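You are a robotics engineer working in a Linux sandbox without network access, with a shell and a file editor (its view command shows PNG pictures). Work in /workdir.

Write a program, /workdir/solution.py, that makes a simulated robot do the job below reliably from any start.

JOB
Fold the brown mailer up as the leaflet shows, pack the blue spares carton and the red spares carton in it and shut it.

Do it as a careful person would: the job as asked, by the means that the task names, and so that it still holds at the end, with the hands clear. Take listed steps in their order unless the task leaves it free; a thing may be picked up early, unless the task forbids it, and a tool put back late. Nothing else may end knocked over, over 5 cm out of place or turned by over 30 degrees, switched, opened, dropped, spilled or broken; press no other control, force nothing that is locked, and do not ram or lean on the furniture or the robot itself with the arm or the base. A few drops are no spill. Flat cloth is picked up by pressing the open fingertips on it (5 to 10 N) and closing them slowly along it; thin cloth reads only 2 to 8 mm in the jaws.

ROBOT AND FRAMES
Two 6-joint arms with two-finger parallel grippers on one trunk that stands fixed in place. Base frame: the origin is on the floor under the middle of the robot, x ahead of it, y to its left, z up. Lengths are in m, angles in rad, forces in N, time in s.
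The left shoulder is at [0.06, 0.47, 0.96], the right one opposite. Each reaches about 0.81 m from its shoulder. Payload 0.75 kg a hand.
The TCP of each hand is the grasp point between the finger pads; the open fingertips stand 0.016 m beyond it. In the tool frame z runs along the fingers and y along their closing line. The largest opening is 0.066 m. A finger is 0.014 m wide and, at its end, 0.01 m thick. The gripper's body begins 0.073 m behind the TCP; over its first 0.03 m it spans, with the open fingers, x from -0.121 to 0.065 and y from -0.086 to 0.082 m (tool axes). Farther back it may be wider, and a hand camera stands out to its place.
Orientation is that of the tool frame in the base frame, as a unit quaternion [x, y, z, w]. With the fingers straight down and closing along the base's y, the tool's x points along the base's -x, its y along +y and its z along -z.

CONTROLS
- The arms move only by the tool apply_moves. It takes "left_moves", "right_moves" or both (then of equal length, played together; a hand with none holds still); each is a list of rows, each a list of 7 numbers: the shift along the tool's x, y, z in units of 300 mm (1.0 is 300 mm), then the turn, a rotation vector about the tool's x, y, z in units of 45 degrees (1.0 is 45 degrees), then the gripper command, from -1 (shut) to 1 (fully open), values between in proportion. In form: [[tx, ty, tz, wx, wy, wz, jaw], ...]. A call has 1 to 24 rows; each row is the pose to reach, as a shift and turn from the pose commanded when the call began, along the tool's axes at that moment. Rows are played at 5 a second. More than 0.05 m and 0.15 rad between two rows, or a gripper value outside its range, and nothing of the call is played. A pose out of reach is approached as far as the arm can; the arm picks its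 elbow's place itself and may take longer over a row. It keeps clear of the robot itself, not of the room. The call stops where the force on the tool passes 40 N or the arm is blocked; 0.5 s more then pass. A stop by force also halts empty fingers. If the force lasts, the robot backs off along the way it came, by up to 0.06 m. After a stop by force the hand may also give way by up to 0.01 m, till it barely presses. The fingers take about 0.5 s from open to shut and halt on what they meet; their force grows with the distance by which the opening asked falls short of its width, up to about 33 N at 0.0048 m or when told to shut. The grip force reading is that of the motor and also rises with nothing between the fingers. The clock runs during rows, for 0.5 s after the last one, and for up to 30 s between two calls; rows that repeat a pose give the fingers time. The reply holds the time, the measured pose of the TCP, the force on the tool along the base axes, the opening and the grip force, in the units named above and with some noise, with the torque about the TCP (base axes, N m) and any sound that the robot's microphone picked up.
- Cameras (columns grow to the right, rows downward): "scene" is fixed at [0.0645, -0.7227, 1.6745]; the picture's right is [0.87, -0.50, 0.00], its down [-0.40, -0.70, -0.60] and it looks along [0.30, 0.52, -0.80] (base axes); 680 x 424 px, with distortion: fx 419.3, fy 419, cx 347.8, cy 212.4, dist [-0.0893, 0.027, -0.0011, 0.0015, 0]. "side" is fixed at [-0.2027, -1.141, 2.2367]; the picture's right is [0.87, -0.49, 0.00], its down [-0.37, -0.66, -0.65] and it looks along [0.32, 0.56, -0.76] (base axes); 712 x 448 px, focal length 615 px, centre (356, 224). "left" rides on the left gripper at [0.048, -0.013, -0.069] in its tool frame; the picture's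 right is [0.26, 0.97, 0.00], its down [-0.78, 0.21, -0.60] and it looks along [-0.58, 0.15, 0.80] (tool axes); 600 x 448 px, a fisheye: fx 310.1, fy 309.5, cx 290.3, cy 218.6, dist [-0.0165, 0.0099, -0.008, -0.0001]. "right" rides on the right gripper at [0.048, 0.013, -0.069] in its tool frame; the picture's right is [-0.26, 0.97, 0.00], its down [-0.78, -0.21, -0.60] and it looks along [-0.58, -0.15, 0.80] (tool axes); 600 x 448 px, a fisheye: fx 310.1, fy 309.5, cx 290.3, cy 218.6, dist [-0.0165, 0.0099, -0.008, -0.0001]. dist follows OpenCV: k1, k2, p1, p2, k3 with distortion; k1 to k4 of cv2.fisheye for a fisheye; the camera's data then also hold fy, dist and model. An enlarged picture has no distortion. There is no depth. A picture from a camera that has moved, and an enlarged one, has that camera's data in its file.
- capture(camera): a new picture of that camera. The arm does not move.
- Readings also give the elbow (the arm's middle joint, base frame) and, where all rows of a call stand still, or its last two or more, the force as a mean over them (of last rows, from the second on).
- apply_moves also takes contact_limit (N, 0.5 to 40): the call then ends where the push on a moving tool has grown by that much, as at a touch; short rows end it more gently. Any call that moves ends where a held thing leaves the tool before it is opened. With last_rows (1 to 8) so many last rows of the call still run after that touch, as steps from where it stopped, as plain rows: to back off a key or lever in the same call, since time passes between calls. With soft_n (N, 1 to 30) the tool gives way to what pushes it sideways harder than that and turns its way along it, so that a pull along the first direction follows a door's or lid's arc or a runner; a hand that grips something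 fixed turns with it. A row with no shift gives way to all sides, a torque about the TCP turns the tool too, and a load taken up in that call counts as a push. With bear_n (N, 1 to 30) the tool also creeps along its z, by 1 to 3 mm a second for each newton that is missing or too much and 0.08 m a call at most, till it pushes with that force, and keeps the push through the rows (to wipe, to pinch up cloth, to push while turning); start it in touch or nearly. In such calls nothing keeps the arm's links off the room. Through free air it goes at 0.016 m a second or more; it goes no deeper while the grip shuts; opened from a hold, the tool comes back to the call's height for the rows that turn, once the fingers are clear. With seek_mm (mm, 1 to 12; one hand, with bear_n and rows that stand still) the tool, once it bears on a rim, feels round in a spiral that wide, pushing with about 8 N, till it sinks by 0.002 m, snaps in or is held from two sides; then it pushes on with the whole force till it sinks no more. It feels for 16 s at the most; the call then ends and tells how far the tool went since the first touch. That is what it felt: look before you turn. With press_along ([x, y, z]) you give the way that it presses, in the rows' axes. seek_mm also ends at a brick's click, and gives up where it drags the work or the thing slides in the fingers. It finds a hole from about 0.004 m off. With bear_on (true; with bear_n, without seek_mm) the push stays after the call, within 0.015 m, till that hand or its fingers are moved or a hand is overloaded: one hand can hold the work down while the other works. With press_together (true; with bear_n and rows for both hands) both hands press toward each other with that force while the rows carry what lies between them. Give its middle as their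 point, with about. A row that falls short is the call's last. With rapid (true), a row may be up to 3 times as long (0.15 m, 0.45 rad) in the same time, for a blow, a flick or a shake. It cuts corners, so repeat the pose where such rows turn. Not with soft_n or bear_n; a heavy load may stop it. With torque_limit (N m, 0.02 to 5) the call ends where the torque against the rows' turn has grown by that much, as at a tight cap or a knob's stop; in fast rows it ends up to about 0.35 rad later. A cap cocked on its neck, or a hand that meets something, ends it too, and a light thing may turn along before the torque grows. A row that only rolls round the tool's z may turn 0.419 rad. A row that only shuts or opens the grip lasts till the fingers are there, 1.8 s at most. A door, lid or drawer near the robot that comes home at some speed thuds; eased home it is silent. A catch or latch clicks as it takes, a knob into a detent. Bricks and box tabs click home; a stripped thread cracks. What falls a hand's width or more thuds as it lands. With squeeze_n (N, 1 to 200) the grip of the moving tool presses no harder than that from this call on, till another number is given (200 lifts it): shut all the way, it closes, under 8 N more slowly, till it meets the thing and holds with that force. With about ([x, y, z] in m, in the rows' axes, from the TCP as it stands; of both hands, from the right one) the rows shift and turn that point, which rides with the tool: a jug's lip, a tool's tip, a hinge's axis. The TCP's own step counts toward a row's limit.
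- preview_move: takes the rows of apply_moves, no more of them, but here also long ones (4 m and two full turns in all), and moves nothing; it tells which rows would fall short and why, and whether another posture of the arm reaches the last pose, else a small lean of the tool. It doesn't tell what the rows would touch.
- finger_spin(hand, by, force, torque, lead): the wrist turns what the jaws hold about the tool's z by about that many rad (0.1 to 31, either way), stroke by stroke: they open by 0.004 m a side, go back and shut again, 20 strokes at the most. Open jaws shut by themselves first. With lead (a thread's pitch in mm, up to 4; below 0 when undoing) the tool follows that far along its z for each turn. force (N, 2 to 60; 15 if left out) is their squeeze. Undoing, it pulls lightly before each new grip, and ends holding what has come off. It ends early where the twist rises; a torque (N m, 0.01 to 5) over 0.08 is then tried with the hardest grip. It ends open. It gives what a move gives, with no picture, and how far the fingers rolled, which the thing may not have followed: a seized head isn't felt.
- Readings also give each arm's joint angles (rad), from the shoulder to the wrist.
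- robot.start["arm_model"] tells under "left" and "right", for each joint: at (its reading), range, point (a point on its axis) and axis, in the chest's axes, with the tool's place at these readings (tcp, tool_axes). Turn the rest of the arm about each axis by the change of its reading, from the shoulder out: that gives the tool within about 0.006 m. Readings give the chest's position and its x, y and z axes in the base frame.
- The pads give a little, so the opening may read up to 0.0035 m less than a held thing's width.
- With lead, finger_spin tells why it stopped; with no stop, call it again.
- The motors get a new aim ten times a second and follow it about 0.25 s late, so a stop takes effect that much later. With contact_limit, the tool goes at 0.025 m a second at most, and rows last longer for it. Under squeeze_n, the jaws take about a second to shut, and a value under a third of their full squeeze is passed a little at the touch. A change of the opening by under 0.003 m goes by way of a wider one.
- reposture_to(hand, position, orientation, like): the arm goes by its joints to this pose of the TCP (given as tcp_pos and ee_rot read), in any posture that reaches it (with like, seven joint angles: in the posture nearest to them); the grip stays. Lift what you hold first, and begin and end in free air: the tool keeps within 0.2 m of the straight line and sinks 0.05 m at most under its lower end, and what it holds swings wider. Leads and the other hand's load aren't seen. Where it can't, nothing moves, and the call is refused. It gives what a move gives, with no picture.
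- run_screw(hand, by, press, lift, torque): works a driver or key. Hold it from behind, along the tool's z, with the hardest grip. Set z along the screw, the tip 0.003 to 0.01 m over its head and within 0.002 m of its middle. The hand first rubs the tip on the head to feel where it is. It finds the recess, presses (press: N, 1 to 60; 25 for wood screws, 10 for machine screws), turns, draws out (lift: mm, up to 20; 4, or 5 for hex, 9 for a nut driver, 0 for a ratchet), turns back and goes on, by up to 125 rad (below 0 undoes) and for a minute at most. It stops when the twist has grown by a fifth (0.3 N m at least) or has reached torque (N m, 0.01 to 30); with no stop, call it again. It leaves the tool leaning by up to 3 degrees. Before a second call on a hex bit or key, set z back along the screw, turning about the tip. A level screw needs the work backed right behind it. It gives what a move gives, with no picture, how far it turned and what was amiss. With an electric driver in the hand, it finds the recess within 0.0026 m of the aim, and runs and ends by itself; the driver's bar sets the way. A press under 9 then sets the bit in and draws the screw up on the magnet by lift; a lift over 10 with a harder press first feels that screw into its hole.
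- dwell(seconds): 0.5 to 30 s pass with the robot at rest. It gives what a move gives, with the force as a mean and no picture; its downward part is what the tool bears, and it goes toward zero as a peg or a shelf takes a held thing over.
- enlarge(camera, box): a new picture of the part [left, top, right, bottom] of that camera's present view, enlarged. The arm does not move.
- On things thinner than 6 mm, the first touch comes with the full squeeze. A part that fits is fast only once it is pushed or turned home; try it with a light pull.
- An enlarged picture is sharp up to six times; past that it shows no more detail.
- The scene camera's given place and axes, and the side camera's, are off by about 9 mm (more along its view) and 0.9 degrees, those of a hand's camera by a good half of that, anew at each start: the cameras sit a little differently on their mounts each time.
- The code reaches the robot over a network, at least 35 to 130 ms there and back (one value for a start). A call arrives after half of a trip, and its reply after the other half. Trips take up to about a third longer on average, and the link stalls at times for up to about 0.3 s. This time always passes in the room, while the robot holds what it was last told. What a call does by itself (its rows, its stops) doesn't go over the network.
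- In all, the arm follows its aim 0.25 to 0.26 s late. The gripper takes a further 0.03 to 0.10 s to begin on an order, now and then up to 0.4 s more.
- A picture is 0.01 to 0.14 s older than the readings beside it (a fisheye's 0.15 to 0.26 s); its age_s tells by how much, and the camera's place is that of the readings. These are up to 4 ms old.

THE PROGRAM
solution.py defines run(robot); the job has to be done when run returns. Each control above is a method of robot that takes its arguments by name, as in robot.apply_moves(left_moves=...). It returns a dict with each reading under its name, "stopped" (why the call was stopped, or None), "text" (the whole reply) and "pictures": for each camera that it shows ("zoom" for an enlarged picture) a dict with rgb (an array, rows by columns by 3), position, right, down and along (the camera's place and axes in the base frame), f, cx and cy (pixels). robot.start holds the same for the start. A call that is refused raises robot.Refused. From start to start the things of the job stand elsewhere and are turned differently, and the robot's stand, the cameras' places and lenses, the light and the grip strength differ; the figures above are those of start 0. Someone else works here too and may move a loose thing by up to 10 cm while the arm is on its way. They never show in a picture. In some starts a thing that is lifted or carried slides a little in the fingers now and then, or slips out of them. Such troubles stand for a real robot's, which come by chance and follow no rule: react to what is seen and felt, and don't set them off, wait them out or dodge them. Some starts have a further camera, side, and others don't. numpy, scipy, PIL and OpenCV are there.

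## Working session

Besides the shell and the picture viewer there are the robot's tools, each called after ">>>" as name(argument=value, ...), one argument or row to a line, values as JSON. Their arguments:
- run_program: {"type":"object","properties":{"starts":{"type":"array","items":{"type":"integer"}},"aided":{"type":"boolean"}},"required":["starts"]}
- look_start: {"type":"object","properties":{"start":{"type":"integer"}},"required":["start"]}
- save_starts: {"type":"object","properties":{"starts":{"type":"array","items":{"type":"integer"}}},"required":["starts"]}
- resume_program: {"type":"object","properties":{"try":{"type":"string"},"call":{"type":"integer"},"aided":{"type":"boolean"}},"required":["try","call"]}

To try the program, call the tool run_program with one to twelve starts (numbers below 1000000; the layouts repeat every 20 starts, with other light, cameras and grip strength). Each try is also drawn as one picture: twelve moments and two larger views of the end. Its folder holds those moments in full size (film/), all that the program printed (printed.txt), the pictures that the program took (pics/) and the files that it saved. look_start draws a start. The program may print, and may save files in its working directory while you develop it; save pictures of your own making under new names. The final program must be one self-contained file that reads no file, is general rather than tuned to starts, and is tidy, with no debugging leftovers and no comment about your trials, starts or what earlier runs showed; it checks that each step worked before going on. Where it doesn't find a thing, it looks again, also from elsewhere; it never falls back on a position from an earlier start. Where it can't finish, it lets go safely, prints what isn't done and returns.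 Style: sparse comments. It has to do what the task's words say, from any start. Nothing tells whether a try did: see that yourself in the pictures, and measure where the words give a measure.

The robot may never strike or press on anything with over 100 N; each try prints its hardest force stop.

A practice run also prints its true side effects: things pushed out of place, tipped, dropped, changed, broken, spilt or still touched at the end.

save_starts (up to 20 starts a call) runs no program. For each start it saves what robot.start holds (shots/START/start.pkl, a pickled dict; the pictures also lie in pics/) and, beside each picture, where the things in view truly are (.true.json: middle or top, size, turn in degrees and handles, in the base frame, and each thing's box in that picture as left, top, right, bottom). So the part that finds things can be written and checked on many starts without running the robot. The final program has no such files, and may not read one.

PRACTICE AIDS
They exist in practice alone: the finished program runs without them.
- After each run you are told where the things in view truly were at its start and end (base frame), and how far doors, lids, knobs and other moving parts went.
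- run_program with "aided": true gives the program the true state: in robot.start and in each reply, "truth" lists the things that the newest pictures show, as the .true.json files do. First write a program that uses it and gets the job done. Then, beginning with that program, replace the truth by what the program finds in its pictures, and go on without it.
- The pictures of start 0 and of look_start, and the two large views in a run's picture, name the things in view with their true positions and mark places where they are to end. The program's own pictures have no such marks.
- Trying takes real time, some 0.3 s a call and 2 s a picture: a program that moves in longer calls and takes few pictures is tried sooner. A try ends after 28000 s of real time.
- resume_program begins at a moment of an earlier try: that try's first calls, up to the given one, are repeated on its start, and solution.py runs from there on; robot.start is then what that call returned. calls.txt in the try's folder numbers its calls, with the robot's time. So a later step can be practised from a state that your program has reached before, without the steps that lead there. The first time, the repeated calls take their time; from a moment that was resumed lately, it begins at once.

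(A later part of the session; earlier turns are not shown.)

```bash
cd /workdir; ls; ls src dev; wc -l src/*.py; cat src/a_base.py src/b_arm.py
```

```text
dev
pics
runs
shots
solution.py
src
src_ctx6
src_ctx7a
start0
v
dev:
all.py
dry.py
dry2.py
e1.py
e2.py
e3.py
e4.py
f.py
geom.py
grip.py
h.py
l.sh
lib0.py
lib1.py
lib2.py
m.py
mk.sh
mont.py
rect.py
ss.py
t1.py
t10.py
t11.py
t12.py
t13.py
t14.py
t15.py
t16.py
t17.py
t18.py
t19.py
t2.py
t20.py
t21.py
t22.py
t23.py
t24.py
t25.py
t26.py
t3.py
t4.py
t5.py
t6.py
t7.py
t8.py
t9.py
vv.py
x1.py
x2.py
x3.py
x4.py
x5.py
x6.py
x7.py
x8.py
x9.py

src:
a_base.py
b_arm.py
c_model.py
d_sight.py
e_job.py
f_fold.py
g_pack.py
h_run.py
  104 src/a_base.py
  233 src/b_arm.py
  128 src/c_model.py
  277 src/d_sight.py
  149 src/e_job.py
  383 src/f_fold.py
  168 src/g_pack.py
  303 src/h_run.py
 1745 total
"""Fold the mailer as its leaflet shows, pack the two spares cartons and shut it.

Places on the mailer are (u, v, z) in mm: u from the middle of its base toward the lid,
v to the left, z up from the table. Angles of creases are in degrees, 0 when flat.
"""
import re
from collections import namedtuple

import cv2
import numpy as np
from scipy.ndimage import map_coordinates
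from scipy.optimize import least_squares
from scipy.spatial import cKDTree
from scipy.spatial.transform import Rotation

LEFT, RIGHT = 1, -1
SIDES = (LEFT, RIGHT)
NAME = {LEFT: 'left', RIGHT: 'right'}
OPEN, SHUT = 1.0, -1.0


class Failed(Exception):
    """A step that could not be done."""


# ---------------------------------------------------------------- geometry

def unit(v):
    v = np.asarray(v, float)
    return v / np.linalg.norm(v, axis=-1, keepdims=True)


def turn(vector):
    return cv2.Rodrigues(np.asarray(vector, float))[0]


def turn_of(R):
    return Rotation.from_matrix(R).as_rotvec()


def pose(R=None, p=(0, 0, 0)):
    T = np.eye(4)
    if R is not None:
        T[:3, :3] = R
    T[:3, 3] = p
    return T


def inverse(T):
    return pose(T[:3, :3].T, -T[:3, :3].T @ T[:3, 3])


def carry(T, points):
    return np.asarray(points, float) @ T[:3, :3].T + T[:3, 3]


def nudge(six):
    return pose(turn(six[3:]), six[:3])


def between(A, B):
    """The shift and turn from pose A to pose B, in A's axes."""
    D = inverse(A) @ B
    return np.r_[D[:3, 3], turn_of(D[:3, :3])]


def flat_pose(x, y, yaw, z):
    return pose(turn([0, 0, yaw]), [x, y, z])


def wrap(angle):
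    return (angle + np.pi) % (2 * np.pi) - np.pi


def apart(start, goal):
    """The shift and turn from one (x, y, yaw) to another."""
    return np.r_[(goal - start)[:2], wrap(goal[2] - start[2])]


def near(a, b, mm, degrees):
    return np.linalg.norm(apart(a, b)[:2]) < mm / 1000 and abs(apart(a, b)[2]) < np.radians(degrees)


def raised(tip, mm):
    return pose(p=(0, 0, mm / 1000)) @ tip


def sind(degrees):
    return np.sin(np.radians(degrees))


def cosd(degrees):
    return np.cos(np.radians(degrees))


def stance(facing, ahead=0.0, left=0.0):
    """Tool axes for fingers that point down, but `ahead` degrees toward +x and `left` toward +y.

    The hand's camera looks toward the compass angle `facing`; the jaws close across that.
    """
    upright = turn([0, 0, np.radians(facing)]) @ np.diag([-1.0, 1.0, -1.0])
    return turn(np.radians([left, -ahead, 0])) @ upright


# ---------------------------------------------------------------- the arms

JOINTS = [0, 1, 3, 4, 5, 6]
TO_TIP = pose(p=(0, 0, 0.016))
ROW_UNITS = np.repeat([0.3, np.pi / 4], 3)
# A joint at rest lies off its command by a sag and by friction, both growing with the weight it bears.
SAG = np.radians([0, 0.149, 0.147, 0.77, 0.3, 0])
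FRICTION = np.radians([0.27, 0.12, 0.10, 0.21, 0.12, 0.38])
LOAD_FRICTION = np.radians([0, 0.084, 0.095, 0, 0, 0])
STRAIGHTEST = 0.55
STIFFNESS = np.array([55, 220, 240, 55, 120, 40])
# In mm from the fingertips: boxes round the rail, wrist and cameras; a finger's half width and thickness by stretches.
BODY = np.array([[(-32, -86, -116), (32, 86, -89)], [(-36, -35, -231), (36, 35, -89)],
                 [(-121, -24, -151), (-30, 24, -104)], [(38, -22, -108), (65, 22, -82)]])
FINGER = [(7, 10, -16, 0), (11, 14, -36, -16), (17, 21, -58, -36), (25, 28, -89, -58)]

# Where the fingertips are to go, the jaw command (None keeps it), mm a row, and the force to exert there.
# With no step the arm goes by its joints.
Waypoint = namedtuple('Waypoint', 'tip jaw step push', defaults=(None, None, 30, (0, 0, 0)))


def hand_gap(tip, width, points):
    """How many mm a hand, its jaws that many mm open, keeps from these points."""
    fingers = [[(-x, -width / 2 - y, low), (x, width / 2 + y, high)] for x, y, low, high in FINGER]
    boxes, local = np.vstack([BODY, fingers])[:, :, None], carry(inverse(tip), points) * 1000
    return np.linalg.norm(np.maximum(np.maximum(boxes[:, 0] - local, local - boxes[:, 1]), 0), axis=2).min()


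class Arm:
    """One arm: its kinematics, what has been learnt of its errors, and what it was last told."""

    def __init__(self, start, side):
        self.side, self.name = side, NAME[side]
        model = start['arm_model'][self.name]
        chest = np.array(start['chest position'])
        self.at = np.array(model['at'])[JOINTS]
        self.limits = np.array(model['range'])[JOINTS]
        self.points = np.array(model['point'])[JOINTS] + chest
        self.axes = unit(np.array(model['axis'])[JOINTS])
        axes = Rotation.from_matrix(np.array(model['tool_axes']).T).as_matrix()
        self.tool = pose(axes, np.array(model['tcp']) + chest)
        self.shoulder = self.points[1]
        self.offsets = np.zeros(6)
        self.mount = np.zeros(6)
        self.read(start)
        self.jaw = float(np.clip(self.width / 0.033 - 1, -1, 1))
        self.rebase()

    def chain(self, q):
        """The tool's pose, and a point on each joint's axis with that axis."""
        R, t, points, axes = np.eye(3), np.zeros(3), [], []
        for point, axis, angle in zip(self.points, self.axes, q - self.at):
            points.append(R @ point + t)
            axes.append(R @ axis)
            Q = turn(axis * angle)
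            t, R = t + R @ (point - Q @ point), R @ Q
        return pose(R, t) @ self.tool, np.array(points), np.array(axes)

    def forward(self, q):
        return self.chain(q)[0]

    def load(self, q):
        """The torque that the arm's own weight puts on each joint."""
        T, points, axes = self.chain(q)
        masses = [(2, (points[1] + points[2]) / 2, 0.8), (3, (points[2] + points[4]) / 2, 0.85),
                  (6, carry(T, [-0.01, 0, -0.11]), 0.9)]
        return sum(-9.8 * mass * np.cross(axes, middle - points)[:, 2] * (np.arange(6) < count)
                   for count, middle, mass in masses)

    def solve(self, tip, q):
        """Joint readings near q that put the fingertips at this pose, and how far they miss.

        The tool leans a little off rather than the elbow straightening or the forearm rolling far.
        """
        q = np.array(q, float)
        for _ in range(60):
            T, points, axes = self.chain(q + self.offsets)
            T = T @ TO_TIP
            error = np.r_[tip[:3, 3] - T[:3, 3], 0.04 * turn_of(tip[:3, :3] @ T[:3, :3].T)]
            ease = np.diag([0, 0, 0.05 * (q[2] < STRAIGHTEST), 0.003, 0, 0])
            J = np.vstack([np.hstack([np.cross(axes, T[:3, 3] - points), 0.04 * axes]).T, ease])
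            step = np.linalg.solve(J.T @ J + 2e-6 * np.eye(6), J.T @ np.r_[error, ease @ ([0, 0, STRAIGHTEST, 0, 0, 0] - q)])
            step *= min(1.0, 0.3 / (np.abs(step).max() + 1e-12))
            q = np.clip(q + step, self.limits[:, 0] + 0.03, self.limits[:, 1] - 0.03)
            if np.abs(step).max() < 1e-4:
                break
        return q, np.linalg.norm(error * np.repeat([1, 0.3], 3))

    def posture(self, tip):
        """Joint readings for this pose with the elbow up and the forearm least rolled, or None."""
        heading = np.arctan2(*(tip[:2, 3] - self.shoulder[:2])[::-1])
        found = [self.solve(tip, [heading, 0.6, 1.2, 0, 1.1, roll]) for roll in (-2.1, 0, 2.1)] + [self.solve(tip, self.q)]
        found = [q for q, miss in found if miss < 0.002 and abs(q[3]) < 2.3 and q[4] > 0]
        return min(found, key=lambda q: abs(q[3]) + 0.1 * abs(q[5]), default=None)

    def reaches(self, tip):
        q = self.posture(tip)
        return q is not None and q[2] > STRAIGHTEST + 0.02

    def read(self, reply):
        key = self.name + '_'
        self.joints = np.array(reply[key + 'joint angles'])[JOINTS]
        self.reading = pose(Rotation.from_quat(reply[key + 'ee_rot']).as_matrix(), reply[key + 'tcp_pos'])
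        self.width = reply[key + 'width']
        self.force = np.array(reply[key + 'ft_force'])

    def corrected(self, reading, joints):
        return self.forward(joints + self.offsets) @ inverse(self.forward(joints)) @ reading

    @property
    def tip(self):
        return self.corrected(self.reading, self.joints) @ TO_TIP

    def rebase(self):
        self.sent, self.aim, self.q = self.reading, self.tip, self.joints
        self.lead, self.push, self.astray = np.zeros(6), np.zeros(3), True

    def command(self, q):
        """The pose to ask for, so that the soft joints come to rest at q while exerting self.push."""
        T, points, axes = self.chain(q)
        load = self.load(q)
        effort = np.cross(axes, (T @ TO_TIP)[:3, 3] - points) @ self.push
        friction = FRICTION + LOAD_FRICTION * np.abs(load)
        self.lead = np.clip(self.lead + 4 * (q - self.q) / friction, -1, 1)
        self.q = q
        return self.forward(q - SAG * load + friction * self.lead + effort / STIFFNESS)

    def swing(self, tip):
        start, goal = self.q, self.posture(tip)
        if goal is None:
            self.rebase()
            raise Failed('a pose is out of reach of the %s arm' % self.name)
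        path = [self.forward(q) for q in np.linspace(start, goal, 7)]
        longest = max(max(np.linalg.norm(between(A, B).reshape(2, 3), axis=1) / [0.036, 0.12])
                      for A, B in zip(path, path[1:]))
        self.aim, self.push = tip, np.zeros(3)
        return [(self.command(q), self.jaw) for q in np.linspace(start, goal, int(6 * longest) + 2)[1:]]

    def rows(self, way):
        """Cuts a list of waypoints into rows of (command, jaw)."""
        rows = []
        for goal, jaw, step, push in way:
            self.jaw = self.jaw if jaw is None else jaw
            if step is None:
                rows += self.swing(goal)
                continue
            start, six = self.aim, between(self.aim, self.aim if goal is None else goal)
            pushed, more = self.push, np.array(push) - self.push
            count = int(np.ceil(max(np.linalg.norm(six[:3]) * 1000 / step, np.linalg.norm(six[3:]) / 0.11,
                                    np.linalg.norm(more * [1, 1, 0.4]) / 2, 1) - 1e-6))
            for k in range(1, count + 1):
                self.aim, self.push = start @ nudge(six * k / count), pushed + more * k / count
                q, miss = self.solve(self.aim, self.q)
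                if miss > 0.002:
                    self.rebase()
                    raise Failed('a pose is out of reach of the %s arm' % self.name)
                rows.append((self.command(q), self.jaw))
        short = []
        for (A, _), (B, jaw) in zip([(self.sent, None)] + rows, rows):
            six = between(A, B)
            count = int(max(np.linalg.norm(six.reshape(2, 3), axis=1) / [0.048, 0.143])) + 1
            short += [(A @ nudge(six * k / count), jaw) for k in range(1, count + 1)]
        return short


class Hands:
    """Moves the two arms by the true places of their fingertips."""

    def __init__(self, robot):
        self.robot = robot
        self.arm = {side: Arm(robot.start, side) for side in SIDES}
        self.clicks = 0

    def take(self, reply):
        self.reply = reply
        self.clicks += len(re.findall(r'heard:.*click', reply['text']))
        for arm in self.arm.values():
            arm.read(reply)

    def play(self, rows, carrying=False, **options):
        """Plays rows for one or both arms; False if the call was cut short.

        Card that slides between the fingers also ends a call; unless something is carried, the rows go on.
        """
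        length, first = max(len(r) for r in rows.values()), 0
        while first < length:
            parts = {side: [path[min(k, len(path) - 1)] for k in range(first, min(length, first + 24))]
                     for side, path in rows.items()}
            moves = {NAME[side] + '_moves': [[*(between(self.arm[side].sent, T) / ROW_UNITS).tolist(), float(jaw)]
                                             for T, jaw in part] for side, part in parts.items()}
            self.take(self.robot.apply_moves(**moves, **options))
            slid = re.search(r'row (\d+).*held thing left', self.reply['text'])
            if slid and not carrying:
                done = int(slid.group(1))
                for side, arm in self.arm.items():
                    self.send(side, parts[side][done - 1][0] if side in rows else arm.sent, arm.joints)
                first += max(done - 1, 1)
            elif self.reply['stopped'] or any('out of reach' in key for key in self.reply):
                for side, arm in self.arm.items():
                    if side in rows:
                        arm.rebase()
                    else:
                        self.send(side, arm.sent, arm.joints)
                return False
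            else:
                for side, part in parts.items():
                    self.arm[side].sent = part[-1][0]
                first += 24
        return True

    def send(self, side, T, like):
        """Goes to a commanded pose by the joints, which also settles what the arm was last told."""
        self.take(self.robot.reposture_to(hand=NAME[side], position=T[:3, 3].tolist(),
                                          orientation=Rotation.from_matrix(T[:3, :3]).as_quat().tolist(),
                                          like=np.insert(like, 2, 0).tolist()))
        self.arm[side].sent = T

    def move(self, ways, **options):
        return self.play({side: self.arm[side].rows(way) for side, way in ways.items()}, **options)

    def jump(self, side, tip):
        arm = self.arm[side]
        q, miss = arm.solve(tip, arm.q)
        if miss > 0.002:
            raise Failed('a pose is out of reach of the %s arm' % arm.name)
        arm.push = np.zeros(3)
        self.send(side, arm.command(q), q)
        arm.aim, arm.astray = tip, False
        if self.reply['stopped']:
            arm.rebase()
            raise Failed('the %s arm was stopped on its way' % arm.name)
```

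```bash
cd /workdir; cat src/c_model.py src/d_sight.py
```

```text
# ---------------------------------------------------------------- the mailer's shape

CARD = 0.003
CARTONS = {'blue': np.array([56, 40, 17]), 'red': np.array([50, 36, 17])}
WHITE_BAND = [(0, 0), (1, 0), (1, 0.38), (0, 0.38)]
LETTERING = [(0.11, 0.55), (0.89, 0.55), (0.89, 0.75), (0.11, 0.75)]


def mirrored(half):
    return half + [(u, -v) for u, v in half[::-1] if v]


def cut_panels():
    """Each panel's name, parent, direction from its crease, the crease's place, and outline."""
    ear = [(55, 90), (106.5, 90), (106, 111.5), (91, 137.5), (59.5, 137.5), (55, 133)]
    notch = [(-98.5, 0), (-99.9, 5.2), (-103.7, 9.1), (-109, 10.5)]
    tuck = [(209.4, 78.2), (240, 78.2), (248, 76.7), (255, 72.2), (259.5, 65.7), (261, 57.8)]
    panels = [
        ('base', None, None, 0, mirrored([(-51.5, 93.3), (51.5, 93.3)])),
        ('front', 'base', (-1, 0), 51.5, mirrored(notch + [(-109, 90.5), (-51.5, 90.5)])),
        ('back', 'base', (1, 0), 51.5, mirrored([(51.5, 90.5), (109.6, 90.5)])),
        ('lid', 'back', (1, 0), 109.6, mirrored([(109.6, 83), (209.4, 83)])),
        ('tuck', 'lid', (1, 0), 209.4, mirrored(tuck))]
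    for side in SIDES:
        for name, parent, crease, outline in [
                ('front ear', 'front', 90, [(-u, v) for u, v in ear]),
                ('back ear', 'back', 90, ear),
                ('outer', 'base', 93.3, [(-53, 93.3), (53, 93.3), (53, 151.1), (-53, 151.1)]),
                ('top', ('outer', side), 151.1, [(-48.5, 151.1), (48.5, 151.1), (48.2, 158), (-48.2, 158)]),
                ('inner', ('top', side), 158, [(-48.2, 158), (48.2, 158), (45.5, 214), (9.5, 214), (7.5, 217.6),
                                               (-7.5, 217.6), (-9.5, 214), (-45.5, 214)]),
                ('wing', 'lid', 82, [(113, 82), (202.8, 82), (186, 131.5), (155, 131.5), (137, 120.5),
                                     (123.5, 108), (116, 96.6)])]:
            panels.append(((name, side), parent, (0, side), crease, [(u, v * side) for u, v in outline]))
    return panels


class Pattern:
    """The flat pattern as a map of panels, with points along every panel's edges and inside it."""

    def __init__(self):
        self.panels = cut_panels()
        self.names = [panel[0] for panel in self.panels]
        self.map = np.full((1200, 1200), -1, np.int16)
        for k, panel in enumerate(self.panels):
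            cv2.fillPoly(self.map, [np.round(np.array(panel[4]) * 2 + 600).astype(np.int32)], k)
        points, normals, owners = [], [], []
        for k, panel in enumerate(self.panels):
            corners = np.array(panel[4], float)
            sense = np.sign(cv2.contourArea(corners.astype(np.float32), True))
            for a, b in zip(corners, np.roll(corners, -1, 0)):
                length = np.linalg.norm(b - a)
                for s in np.linspace(2, length - 2, int(length / 4) + 1) if length > 7 else []:
                    points.append([*(a + (b - a) * s / length) / 1000, 0])
                    normals.append(np.array([b[1] - a[1], a[0] - b[0], 0]) * sense / length)
                    owners.append(k)
        self.points, self.normals, self.owners = np.array(points), np.array(normals), np.array(owners)
        self.cut = self.panel_at(self.points + self.normals * 0.0012) < 0

    def panel_at(self, points):
        index = np.clip(np.round(points[..., :2] * 2000 + 600), 0, 1199).astype(int)
        return self.map[index[..., 1], index[..., 0]]

    def fold(self, base, angles):
        """The poses of all panels, for the base's pose on the table and the creases' angles."""
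        poses = {None: base @ pose(p=(0, 0, CARD / 2))}
        for name, parent, way, crease, _ in self.panels:
            poses[name] = poses[parent]
            if angles.get(name):
                R = turn(np.array([way[1], -way[0], 0]) * np.radians(angles[name]))
                pivot = np.array([*way, 0]) * crease / 1000
                poses[name] = poses[parent] @ pose(R, pivot - R @ pivot)
        return np.array([poses[name] for name in self.names])

    def skin(self, poses, spacing=0.008):
        """Points all over the folded card."""
        flat = np.mgrid[-0.108:0.262:spacing, -0.216:0.217:spacing, 0:1].reshape(3, -1).T
        owners = self.panel_at(flat)
        T = poses[owners[owners >= 0]]
        return np.einsum('nij,nj->ni', T[:, :3, :3], flat[owners >= 0]) + T[:, :3, 3]

    def first_hit(self, poses, eye, points):
        """For rays from the eye through the points: the panel met first, and at what share of the way."""
        R, t = poses[:, :3, :3], poses[:, :3, 3]
        origin = np.einsum('kji,kj->ki', R, eye - t)
        rays = (points - eye) @ R
        share = -origin[:, None, 2] / np.where(np.abs(rays[..., 2]) < 1e-9, 1e-9, rays[..., 2])
        own = self.panel_at(origin[:, None] + rays * share[..., None]) == np.arange(len(poses))[:, None]
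        share = np.where(own & (share > 0), share, np.inf)
        return np.where(np.isfinite(share.min(0)), share.argmin(0), -1), share.min(0)

    def edge_places(self, poses, index, faces):
        T = poses[self.owners[index]]
        return np.einsum('nij,nj->ni', T[:, :3, :3], self.points[index] + faces[:, None] * [0, 0, CARD / 2]) + T[:, :3, 3]

    def family(self, name):
        """The numbers of a panel and of all that hang on it."""
        names = [name]
        for panel in self.panels:
            if panel[1] in names:
                names.append(panel[0])
        return [self.names.index(name) for name in names]

    def visible_edges(self, poses, eye, focal, panels=None):
        """The edge points that show: index, face, whether card lies behind, place, way out, way along."""
        index = np.flatnonzero(np.isin(self.owners, range(len(poses)) if panels is None else panels))
        R = poses[self.owners[index], :3, :3]
        out, up = np.einsum('nij,nj->ni', R, self.normals[index]), R[:, :, 2]
        ray = eye - self.edge_places(poses, index, np.zeros(len(index)))
        distance = np.linalg.norm(ray, axis=1)
        facing, cut = (ray * up).sum(1) / distance, self.cut[index]
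        band = cut * (ray * out).sum(1) / distance * CARD * focal / distance
        lying = np.abs(up[:, 2]) > 0.8
        far = (band > 0) & ~lying
        P = self.edge_places(poses, index, np.sign(facing) * np.where(far, -1, 1))
        inside = self.first_hit(poses, eye, P - out * 0.002)[1]
        behind, outside = self.first_hit(poses, eye, P + out * 0.004)
        free = (np.minimum(inside, outside) > 1 - 0.006 / distance) & (np.abs(facing) > 0.15 * lying)
        on_card = (behind >= 0) & ~(lying & (band > 1.2))
        use = free & ((behind < 0) | np.where(on_card, cut & (outside > 1 + 0.008 / distance), True))
        faces = np.sign(facing) * np.where(far & (on_card | (out[:, 2] > 0.6)), -1, 1)
        P = self.edge_places(poses, index, faces)
        return index[use], faces[use], on_card[use], P[use], unit(out + up * (faces * ~lying * (band <= 0) - np.sign(facing) * far)[:, None])[use], np.cross(up, out)[use]


PATTERN = Pattern()


# ---------------------------------------------------------------- pictures

class Sight:
    """A picture with its camera's pose and the colour measures used on it."""

    def __init__(self, picture):
        self.lens = picture
        self.focal = picture['f']
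        axes = Rotation.from_matrix(np.column_stack([picture[k] for k in ('right', 'down', 'along')])).as_matrix()
        self.pose = self.given = pose(axes, picture['position'])
        rgb = cv2.GaussianBlur(picture['rgb'].astype(np.float32), (0, 0), 0.7)
        low, high = rgb.min(2), rgb.max(2)
        pale = (high - low < 0.22 * high) & (high > 70) & (high < 250)
        if pale.sum() > 500:
            white = np.median(rgb[pale & (low >= np.median(low[pale]))], 0)
            rgb *= white.mean() / white
        self.rgb = rgb
        self.light = rgb.mean(2)
        self.brown = rgb[..., 0] - rgb[..., 2]
        self.shade = -np.log(self.light + 10)
        self.card, self.bare = self.kinds()
        dark = ((self.light < 0.36 * np.percentile(self.light, 90)) & (self.brown < 18)).astype(np.uint8)
        self.blocked = cv2.dilate(cv2.morphologyEx(dark, cv2.MORPH_OPEN, np.ones((9, 9))), np.ones((9, 9)))

    def pixels(self, points, camera=None):
        q = carry(inverse(self.pose if camera is None else camera), points)
        lens = self.lens
        depth = np.maximum(q[..., 2], 1e-6)
        x, y = q[..., 0] / depth, q[..., 1] / depth
        if lens.get('model') == 'fisheye':
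            r = np.hypot(q[..., 0], q[..., 1]) + 1e-12
            t = np.minimum(np.arctan2(r, q[..., 2]), 1.4)
            bent = t * np.polyval([*lens['dist'][::-1], 1], t * t)
            x, y = q[..., 0] * bent / r, q[..., 1] * bent / r
        elif lens.get('dist') is not None:
            k1, k2, p1, p2, k3 = lens['dist']
            r2 = np.minimum(x * x + y * y, 2.0)
            gain = np.polyval([k3, k2, k1, 1], r2)
            x, y = x * gain + 2 * p1 * x * y + p2 * (r2 + 2 * x * x), y * gain + p1 * (r2 + 2 * y * y) + 2 * p2 * x * y
        return np.stack([lens['f'] * x + lens['cx'], lens.get('fy', lens['f']) * y + lens['cy']], -1)

    @staticmethod
    def at(image, pixels, beyond=np.nan):
        return map_coordinates(image, [pixels[..., 1], pixels[..., 0]], order=1, cval=beyond, output=np.float32)

    def kinds(self):
        """Masks of what looks like card and what looks like the bare table."""
        red, green, blue = np.moveaxis(self.rgb, 2, 0)
        tint = self.brown / (self.light + 10)
        card = (tint > 0.2) & (tint < 0.85) & (red - green < 0.62 * self.brown) & (red > green)
        table = (self.rgb.max(2) - self.rgb.min(2) < 0.14 * self.light) & (self.light > 0.45 * np.percentile(self.light, 90))
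        return card.astype(np.float32), table.astype(np.float32)

    def hue(self, colour):
        """How surely each pixel has a carton's colour."""
        red, green, blue = np.moveaxis(self.rgb, 2, 0)
        if colour == 'blue':
            return np.clip(((blue - red) / (blue + 15) - 0.15) / 0.3, 0, 1) * (blue - green > 0.15 * (blue - red))
        return np.clip(((red - green) / (red + 15) - 0.22) / 0.3, 0, 1) * (green - blue < 0.25 * (red - green))

    def edges(self, poses, reach, camera=None, panels=None):
        """Seeks the card's edges within `reach` pixels of where they should be."""
        camera = self.pose if camera is None else camera
        seen = PATTERN.visible_edges(poses, camera[:3, 3], self.focal, panels)
        keep = self.at(self.blocked, self.pixels(seen[3], camera), 1) < 0.01
        index, faces, on_card, P, out, along = (a[keep] for a in seen)
        spot = self.pixels(P, camera)
        along = unit(self.pixels(P + along * 0.0005, camera) - spot + 1e-9)
        normal = along[:, ::-1] * [-1, 1]
        normal *= np.sign((normal * (self.pixels(P + out * 0.0005, camera) - spot)).sum(1))[:, None]
        steps = np.arange(-reach - 1.5, reach + 1.6, 0.5)
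        line = spot[:, None] + normal[:, None] * steps[:, None]
        profile = np.zeros(line.shape[:2])
        for image, chosen, wide in ((self.brown, ~on_card, 1), (self.shade, on_card, 2)):
            profile[chosen] = np.mean([self.at(image, line[chosen] + along[chosen, None] * k) for k in (-wide, 0, wide)], 0)
        on_card = on_card[:, None]
        fall = (profile[:, :-6] - profile[:, 6:]) / np.where(on_card, 1.3, np.abs(profile[:, :-6]) + 25)
        slope = profile[:, 1:-5] - profile[:, 5:-1]
        clear = self.at(self.blocked, line[:, 3:-3], 1) < 0.01
        slope, fall = np.nan_to_num(slope) * clear, np.nan_to_num(fall) * clear
        best = np.clip((slope * (1 - 0.4 * (steps[3:-3] / reach) ** 2)).argmax(1), 1, slope.shape[1] - 2)
        n = np.arange(len(best))
        a, b, c = slope[n, best - 1], slope[n, best], slope[n, best + 1]
        shift = steps[best + 3] + 0.5 * np.clip(0.5 * (a - c) / np.minimum(a - 2 * b + c, -1e-6), -1, 1)
        return dict(index=index, faces=faces, found=spot + normal * shift[:, None], normal=normal, shift=shift,
                    clear=fall[n, best] > np.where(on_card[:, 0], 0.12, 0.22), bare=self.at(self.bare, spot - 6 * normal, 0))

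    def misfit(self, edges, poses, camera=None):
        spots = self.pixels(PATTERN.edge_places(poses, edges['index'], edges['faces']), camera)
        return ((spots - edges['found']) * edges['normal']).sum(1)[edges['clear']]


def refine(sights, build, spread, reaches, panels=None):
    """Fits parameters, each 0 +- its spread, to the card's edges; build gives the panels' and cameras' poses."""
    x, spread = np.zeros(len(spread)), np.asarray(spread, float)
    for reach in reaches:
        poses, cameras = build(x * spread)
        edges = [s.edges(poses, reach, c, panels) for s, c in zip(sights, cameras)]

        def misfit(y):
            poses, cameras = build(y * spread)
            return np.concatenate([s.misfit(e, poses, c) for s, e, c in zip(sights, edges, cameras)])

        r = misfit(x)
        J = np.column_stack([(misfit(x + d * 0.01) - r) * 100 for d in np.eye(len(x))])
        step = np.zeros(len(x))
        for scale in np.geomspace(reach / 2, max(0.6, reach / 8), 5):
            weight = 0.5 / (1 + ((r + J @ step) / scale) ** 2) / max(1.0, reach / 6)
            information = J.T @ (J * weight[:, None]) + np.eye(len(x))
            step = -np.linalg.solve(information, J.T @ (weight * r) + x)
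        x = x + step
    return x * spread, information / np.outer(spread, spread)


def agreement(sight, poses, camera=None, panels=None):
    """How many of the edge points that should show lie on an edge, and how many should show."""
    edges = sight.edges(poses, 3, camera, panels)
    return int((edges['clear'] & (np.abs(edges['shift']) < 1.8)).sum()), len(edges['index'])


def evidence(sights, poses, panels=None):
    """Grows with the edges found where these poses put them, and falls with those that are missing."""
    found = [sight.edges(poses, 3, None, panels) for sight in sights]
    return sum((e['clear'] * (1 - (e['shift'] / 4.5) ** 2) - 0.4 - e['bare']).sum() for e in found)


def seek_blank(sight, table, yaws):
    """The flat blank's rough (x, y, yaw) as this picture alone has it."""
    cell = 0.004
    xs, ys = np.arange(-0.15, 1.05, cell), np.arange(-0.7, 0.8, cell)
    grid = np.stack([*np.meshgrid(xs, ys), np.full((len(ys), len(xs)), table)], -1)
    card, bare = (sight.at(mask, sight.pixels(grid), 0) for mask in (sight.card, sight.bare))
    span = np.arange(-75, 76) * cell
    patch = np.stack([*np.meshgrid(span, span), np.zeros((151, 151))], -1)
    best = (-np.inf, None)
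    for yaw in yaws:
        inside = (PATTERN.panel_at(patch @ turn([0, 0, yaw])) >= 0).astype(np.float32)
        ring = cv2.dilate(inside, np.ones((11, 11))) - inside
        score = (cv2.matchTemplate(card, 0.5 * inside - 0.3 * ring, cv2.TM_CCORR)
                 + cv2.matchTemplate(bare, ring - inside, cv2.TM_CCORR))
        _, top, _, (i, j) = cv2.minMaxLoc(score)
        if top > best[0]:
            best = (top, np.array([xs[i + 75], ys[j + 75], yaw]))
    return best[1]


def camera_over_blank(sight, place, table):
    """The camera's pose in the flat blank's frame and how sure that is, or None."""
    base = flat_pose(*place, table)
    poses = PATTERN.fold(base, {})
    six, information = refine([sight], lambda six: (poses, [sight.pose @ nudge(six)]),
                              [0.02] * 3 + [0.08] * 3, (24, 20, 16, 12, 8, 5, 3, 3))
    camera = sight.pose @ nudge(six)
    good, count = agreement(sight, poses, camera)
    if good < 110 or good < 0.55 * count:
        return None
    return inverse(base) @ camera, information


def carton_points(colour, place, floor, count=5):
    """A grid of points on a carton's top, and then on its bottom."""
    across = np.linspace(-0.5, 0.5, count)
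    shares = np.array([(u, v, z) for z in (1, 0) for v in across for u in across])
    return carry(flat_pose(*place, floor), shares * CARTONS[colour] / 1000)


def fit_carton(sight, colour, floor, middle, mailer):
    """Fits the carton's coloured faces near a place; gives how well they match, and its (x, y, yaw)."""
    eye, top = sight.pose[:3, 3], floor + CARTONS[colour][2] / 1000
    span = np.arange(-70, 71) / 1000
    patch = np.stack([*np.meshgrid(middle[0] + span, middle[1] + span), np.full((141, 141), top)], -1)
    pixels = sight.pixels(patch)
    seen = sight.at(sight.hue(colour), pixels, 0)
    hidden = PATTERN.first_hit(mailer, eye, patch.reshape(-1, 3))[1].reshape(141, 141) < 1
    known = (seen > 0.5) | ((sight.at(sight.blocked, pixels, 1) < 0.01) & ~hidden)

    def drawn(place):
        corners = carton_points(colour, place, floor, 2) - eye
        spots = ((eye + corners * (top - eye[2]) / corners[:, 2:])[:, :2] - middle) * 1000 + 70
        on_top = lambda shares: spots[0] + np.array(shares) @ (spots[1:3] - spots[0])
        image = np.zeros((141, 141), np.uint8)
        for polygon, value in ((spots, 255), (on_top(WHITE_BAND), 0), (on_top(LETTERING), 100)):
            cv2.fillConvexPoly(image, cv2.convexHull(np.round(polygon * 16).astype(np.int32)), value, cv2.LINE_AA, 4)
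        return image.astype(np.float32) / 255

    def match(place):
        whole = drawn(place)
        shown = whole * known
        return np.minimum(shown, seen).sum() / max(np.maximum(shown, seen).sum(), 0.6 * whole.sum(), 1)

    centre = lambda image: np.array([image.sum(0) @ span, image.sum(1) @ span]) / (image.sum() + 1e-6)
    found = []
    for yaws in np.radians(np.arange(0, 360, 12)).reshape(6, -1):
        place = max((np.r_[middle + centre(seen) - centre(drawn([*middle, yaw])), yaw] for yaw in yaws), key=match)
        best = match(place)
        for size in (4, 4, 2, 2, 1, 1, 0.5):
            for step in np.vstack([np.eye(3), -np.eye(3)]) * [0.001, 0.001, 0.03] * size:
                share = match(place + step)
                if share > best:
                    best, place = share, place + step
        found.append((best, *place))
    return max(found)[0], np.array(max(found)[1:])


def seek_carton(sight, colour, floor, mailer):
    """The best fit of a carton anywhere on the table."""
    xs, ys = np.arange(0.18, 0.82, 0.004), np.arange(-0.36, 0.42, 0.004)
    grid = np.stack([*np.meshgrid(xs, ys), np.full((len(ys), len(xs)), floor + 0.012)], -1)
    seen = sight.at(sight.hue(colour), sight.pixels(grid), 0)
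    blob = cv2.GaussianBlur(seen, (0, 0), 4) - 1.5 * cv2.GaussianBlur(seen, (0, 0), 11)
    found = [(0.0, None)]
    for _ in range(3):
        _, most, _, (i, j) = cv2.minMaxLoc(blob)
        if most > 0.1:
            found.append(fit_carton(sight, colour, floor, grid[j, i, :2], mailer))
            cv2.circle(blob, (i, j), 12, 0, -1)
    return max(found, key=lambda fit: fit[0])


class Shape:
    """The mailer's place on the table and its creases' angles."""

    def __init__(self, place, table, angles, locked=()):
        self.place, self.table, self.angles, self.locked = np.array(place, float), table, dict(angles), locked

    def poses(self, shift=(0, 0, 0), angles=()):
        return PATTERN.fold(flat_pose(*(self.place + shift), self.table), {**self.angles, **dict(angles)})

    def settle(self, sights, spreads, reaches, panels=None):
        """Fits the place, and the creases named in spreads."""
        def bent(x):
            return {name: self.angles[name] + more for name, more in zip(spreads, x[3:])}

        x, _ = refine(sights, lambda x: (self.poses(x[:3], bent(x)), [None] * len(sights)),
                      [0.01, 0.01, 0.08, *spreads.values()], reaches, panels)
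        self.place, self.angles = self.place + x[:3], {**self.angles, **bent(x)}

    def scan(self, sights, name, low, high):
        """Tries a crease at all angles in a range."""
        family = PATTERN.family(name)
        reach = np.ptp(PATTERN.points[np.isin(PATTERN.owners, family)] @ [*PATTERN.panels[family[0]][2], 0])
        tried = np.arange(low, high, max(0.17 / reach, 1.3))
        scores = [evidence(sights, self.poses(angles={name: angle}), family) for angle in tried]
        self.angles[name] = float(tried[np.argmax(scores - 2 * ((tried - tried.mean()) / (high - low)) ** 2)])

    def rough_places(self, sights):
        """The places nearby where the mailer, folded as it is, would cover the most card."""
        skin = PATTERN.skin(PATTERN.fold(np.eye(4), self.angles), 0.016)
        shifts = np.mgrid[-0.12:0.121:0.008, -0.12:0.121:0.008, 0:1].reshape(3, -1).T
        found = []
        for yaw in self.place[2] + np.radians(np.arange(-36, 37, 4)):
            points = carry(flat_pose(*self.place[:2], yaw, self.table), skin) + shifts[:, None]
            score = sum(s.at(s.card - 2 * s.bare, s.pixels(points), 0).sum(1) for s in sights)
            found.append((score.max(), *(self.place[:2] + shifts[score.argmax(), :2]), yaw))
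        return [np.array(place[1:]) for place in sorted(found, reverse=True)[:3]]

    def fit(self, sights, unsure):
        """Fits all that is bent; unsure gives ranges for creases that may have gone far. Gives the share of edges found."""
        loose = {k for name in unsure for k in PATTERN.family(name)}
        firm = sorted(set(range(len(PATTERN.names))) - loose)
        self.settle(sights, {}, (20, 12, 6), firm)
        for name, span in unsure.items():
            self.scan(sights, name, *span)
        self.settle(sights, {name: 5 for name in self.angles if name not in self.locked}, (12, 8, 5, 3))
        good, count = np.sum([agreement(sight, self.poses()) for sight in sights], 0)
        return good / max(count, 120)

    def follow(self, sights, unsure):
        """The shape that fits these pictures, and how well; sought farther off if the mailer has been moved."""
        shapes = [Shape(self.place, self.table, self.angles, self.locked)]
        shares = [shapes[0].fit(sights, unsure)]
        if shares[0] < 0.6:
            shapes += [Shape(place, self.table, self.angles, self.locked) for place in self.rough_places(sights)]
            shares += [shape.fit(sights, unsure) for shape in shapes[1:]]
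        return shapes[np.argmax(shares)], max(shares)
```

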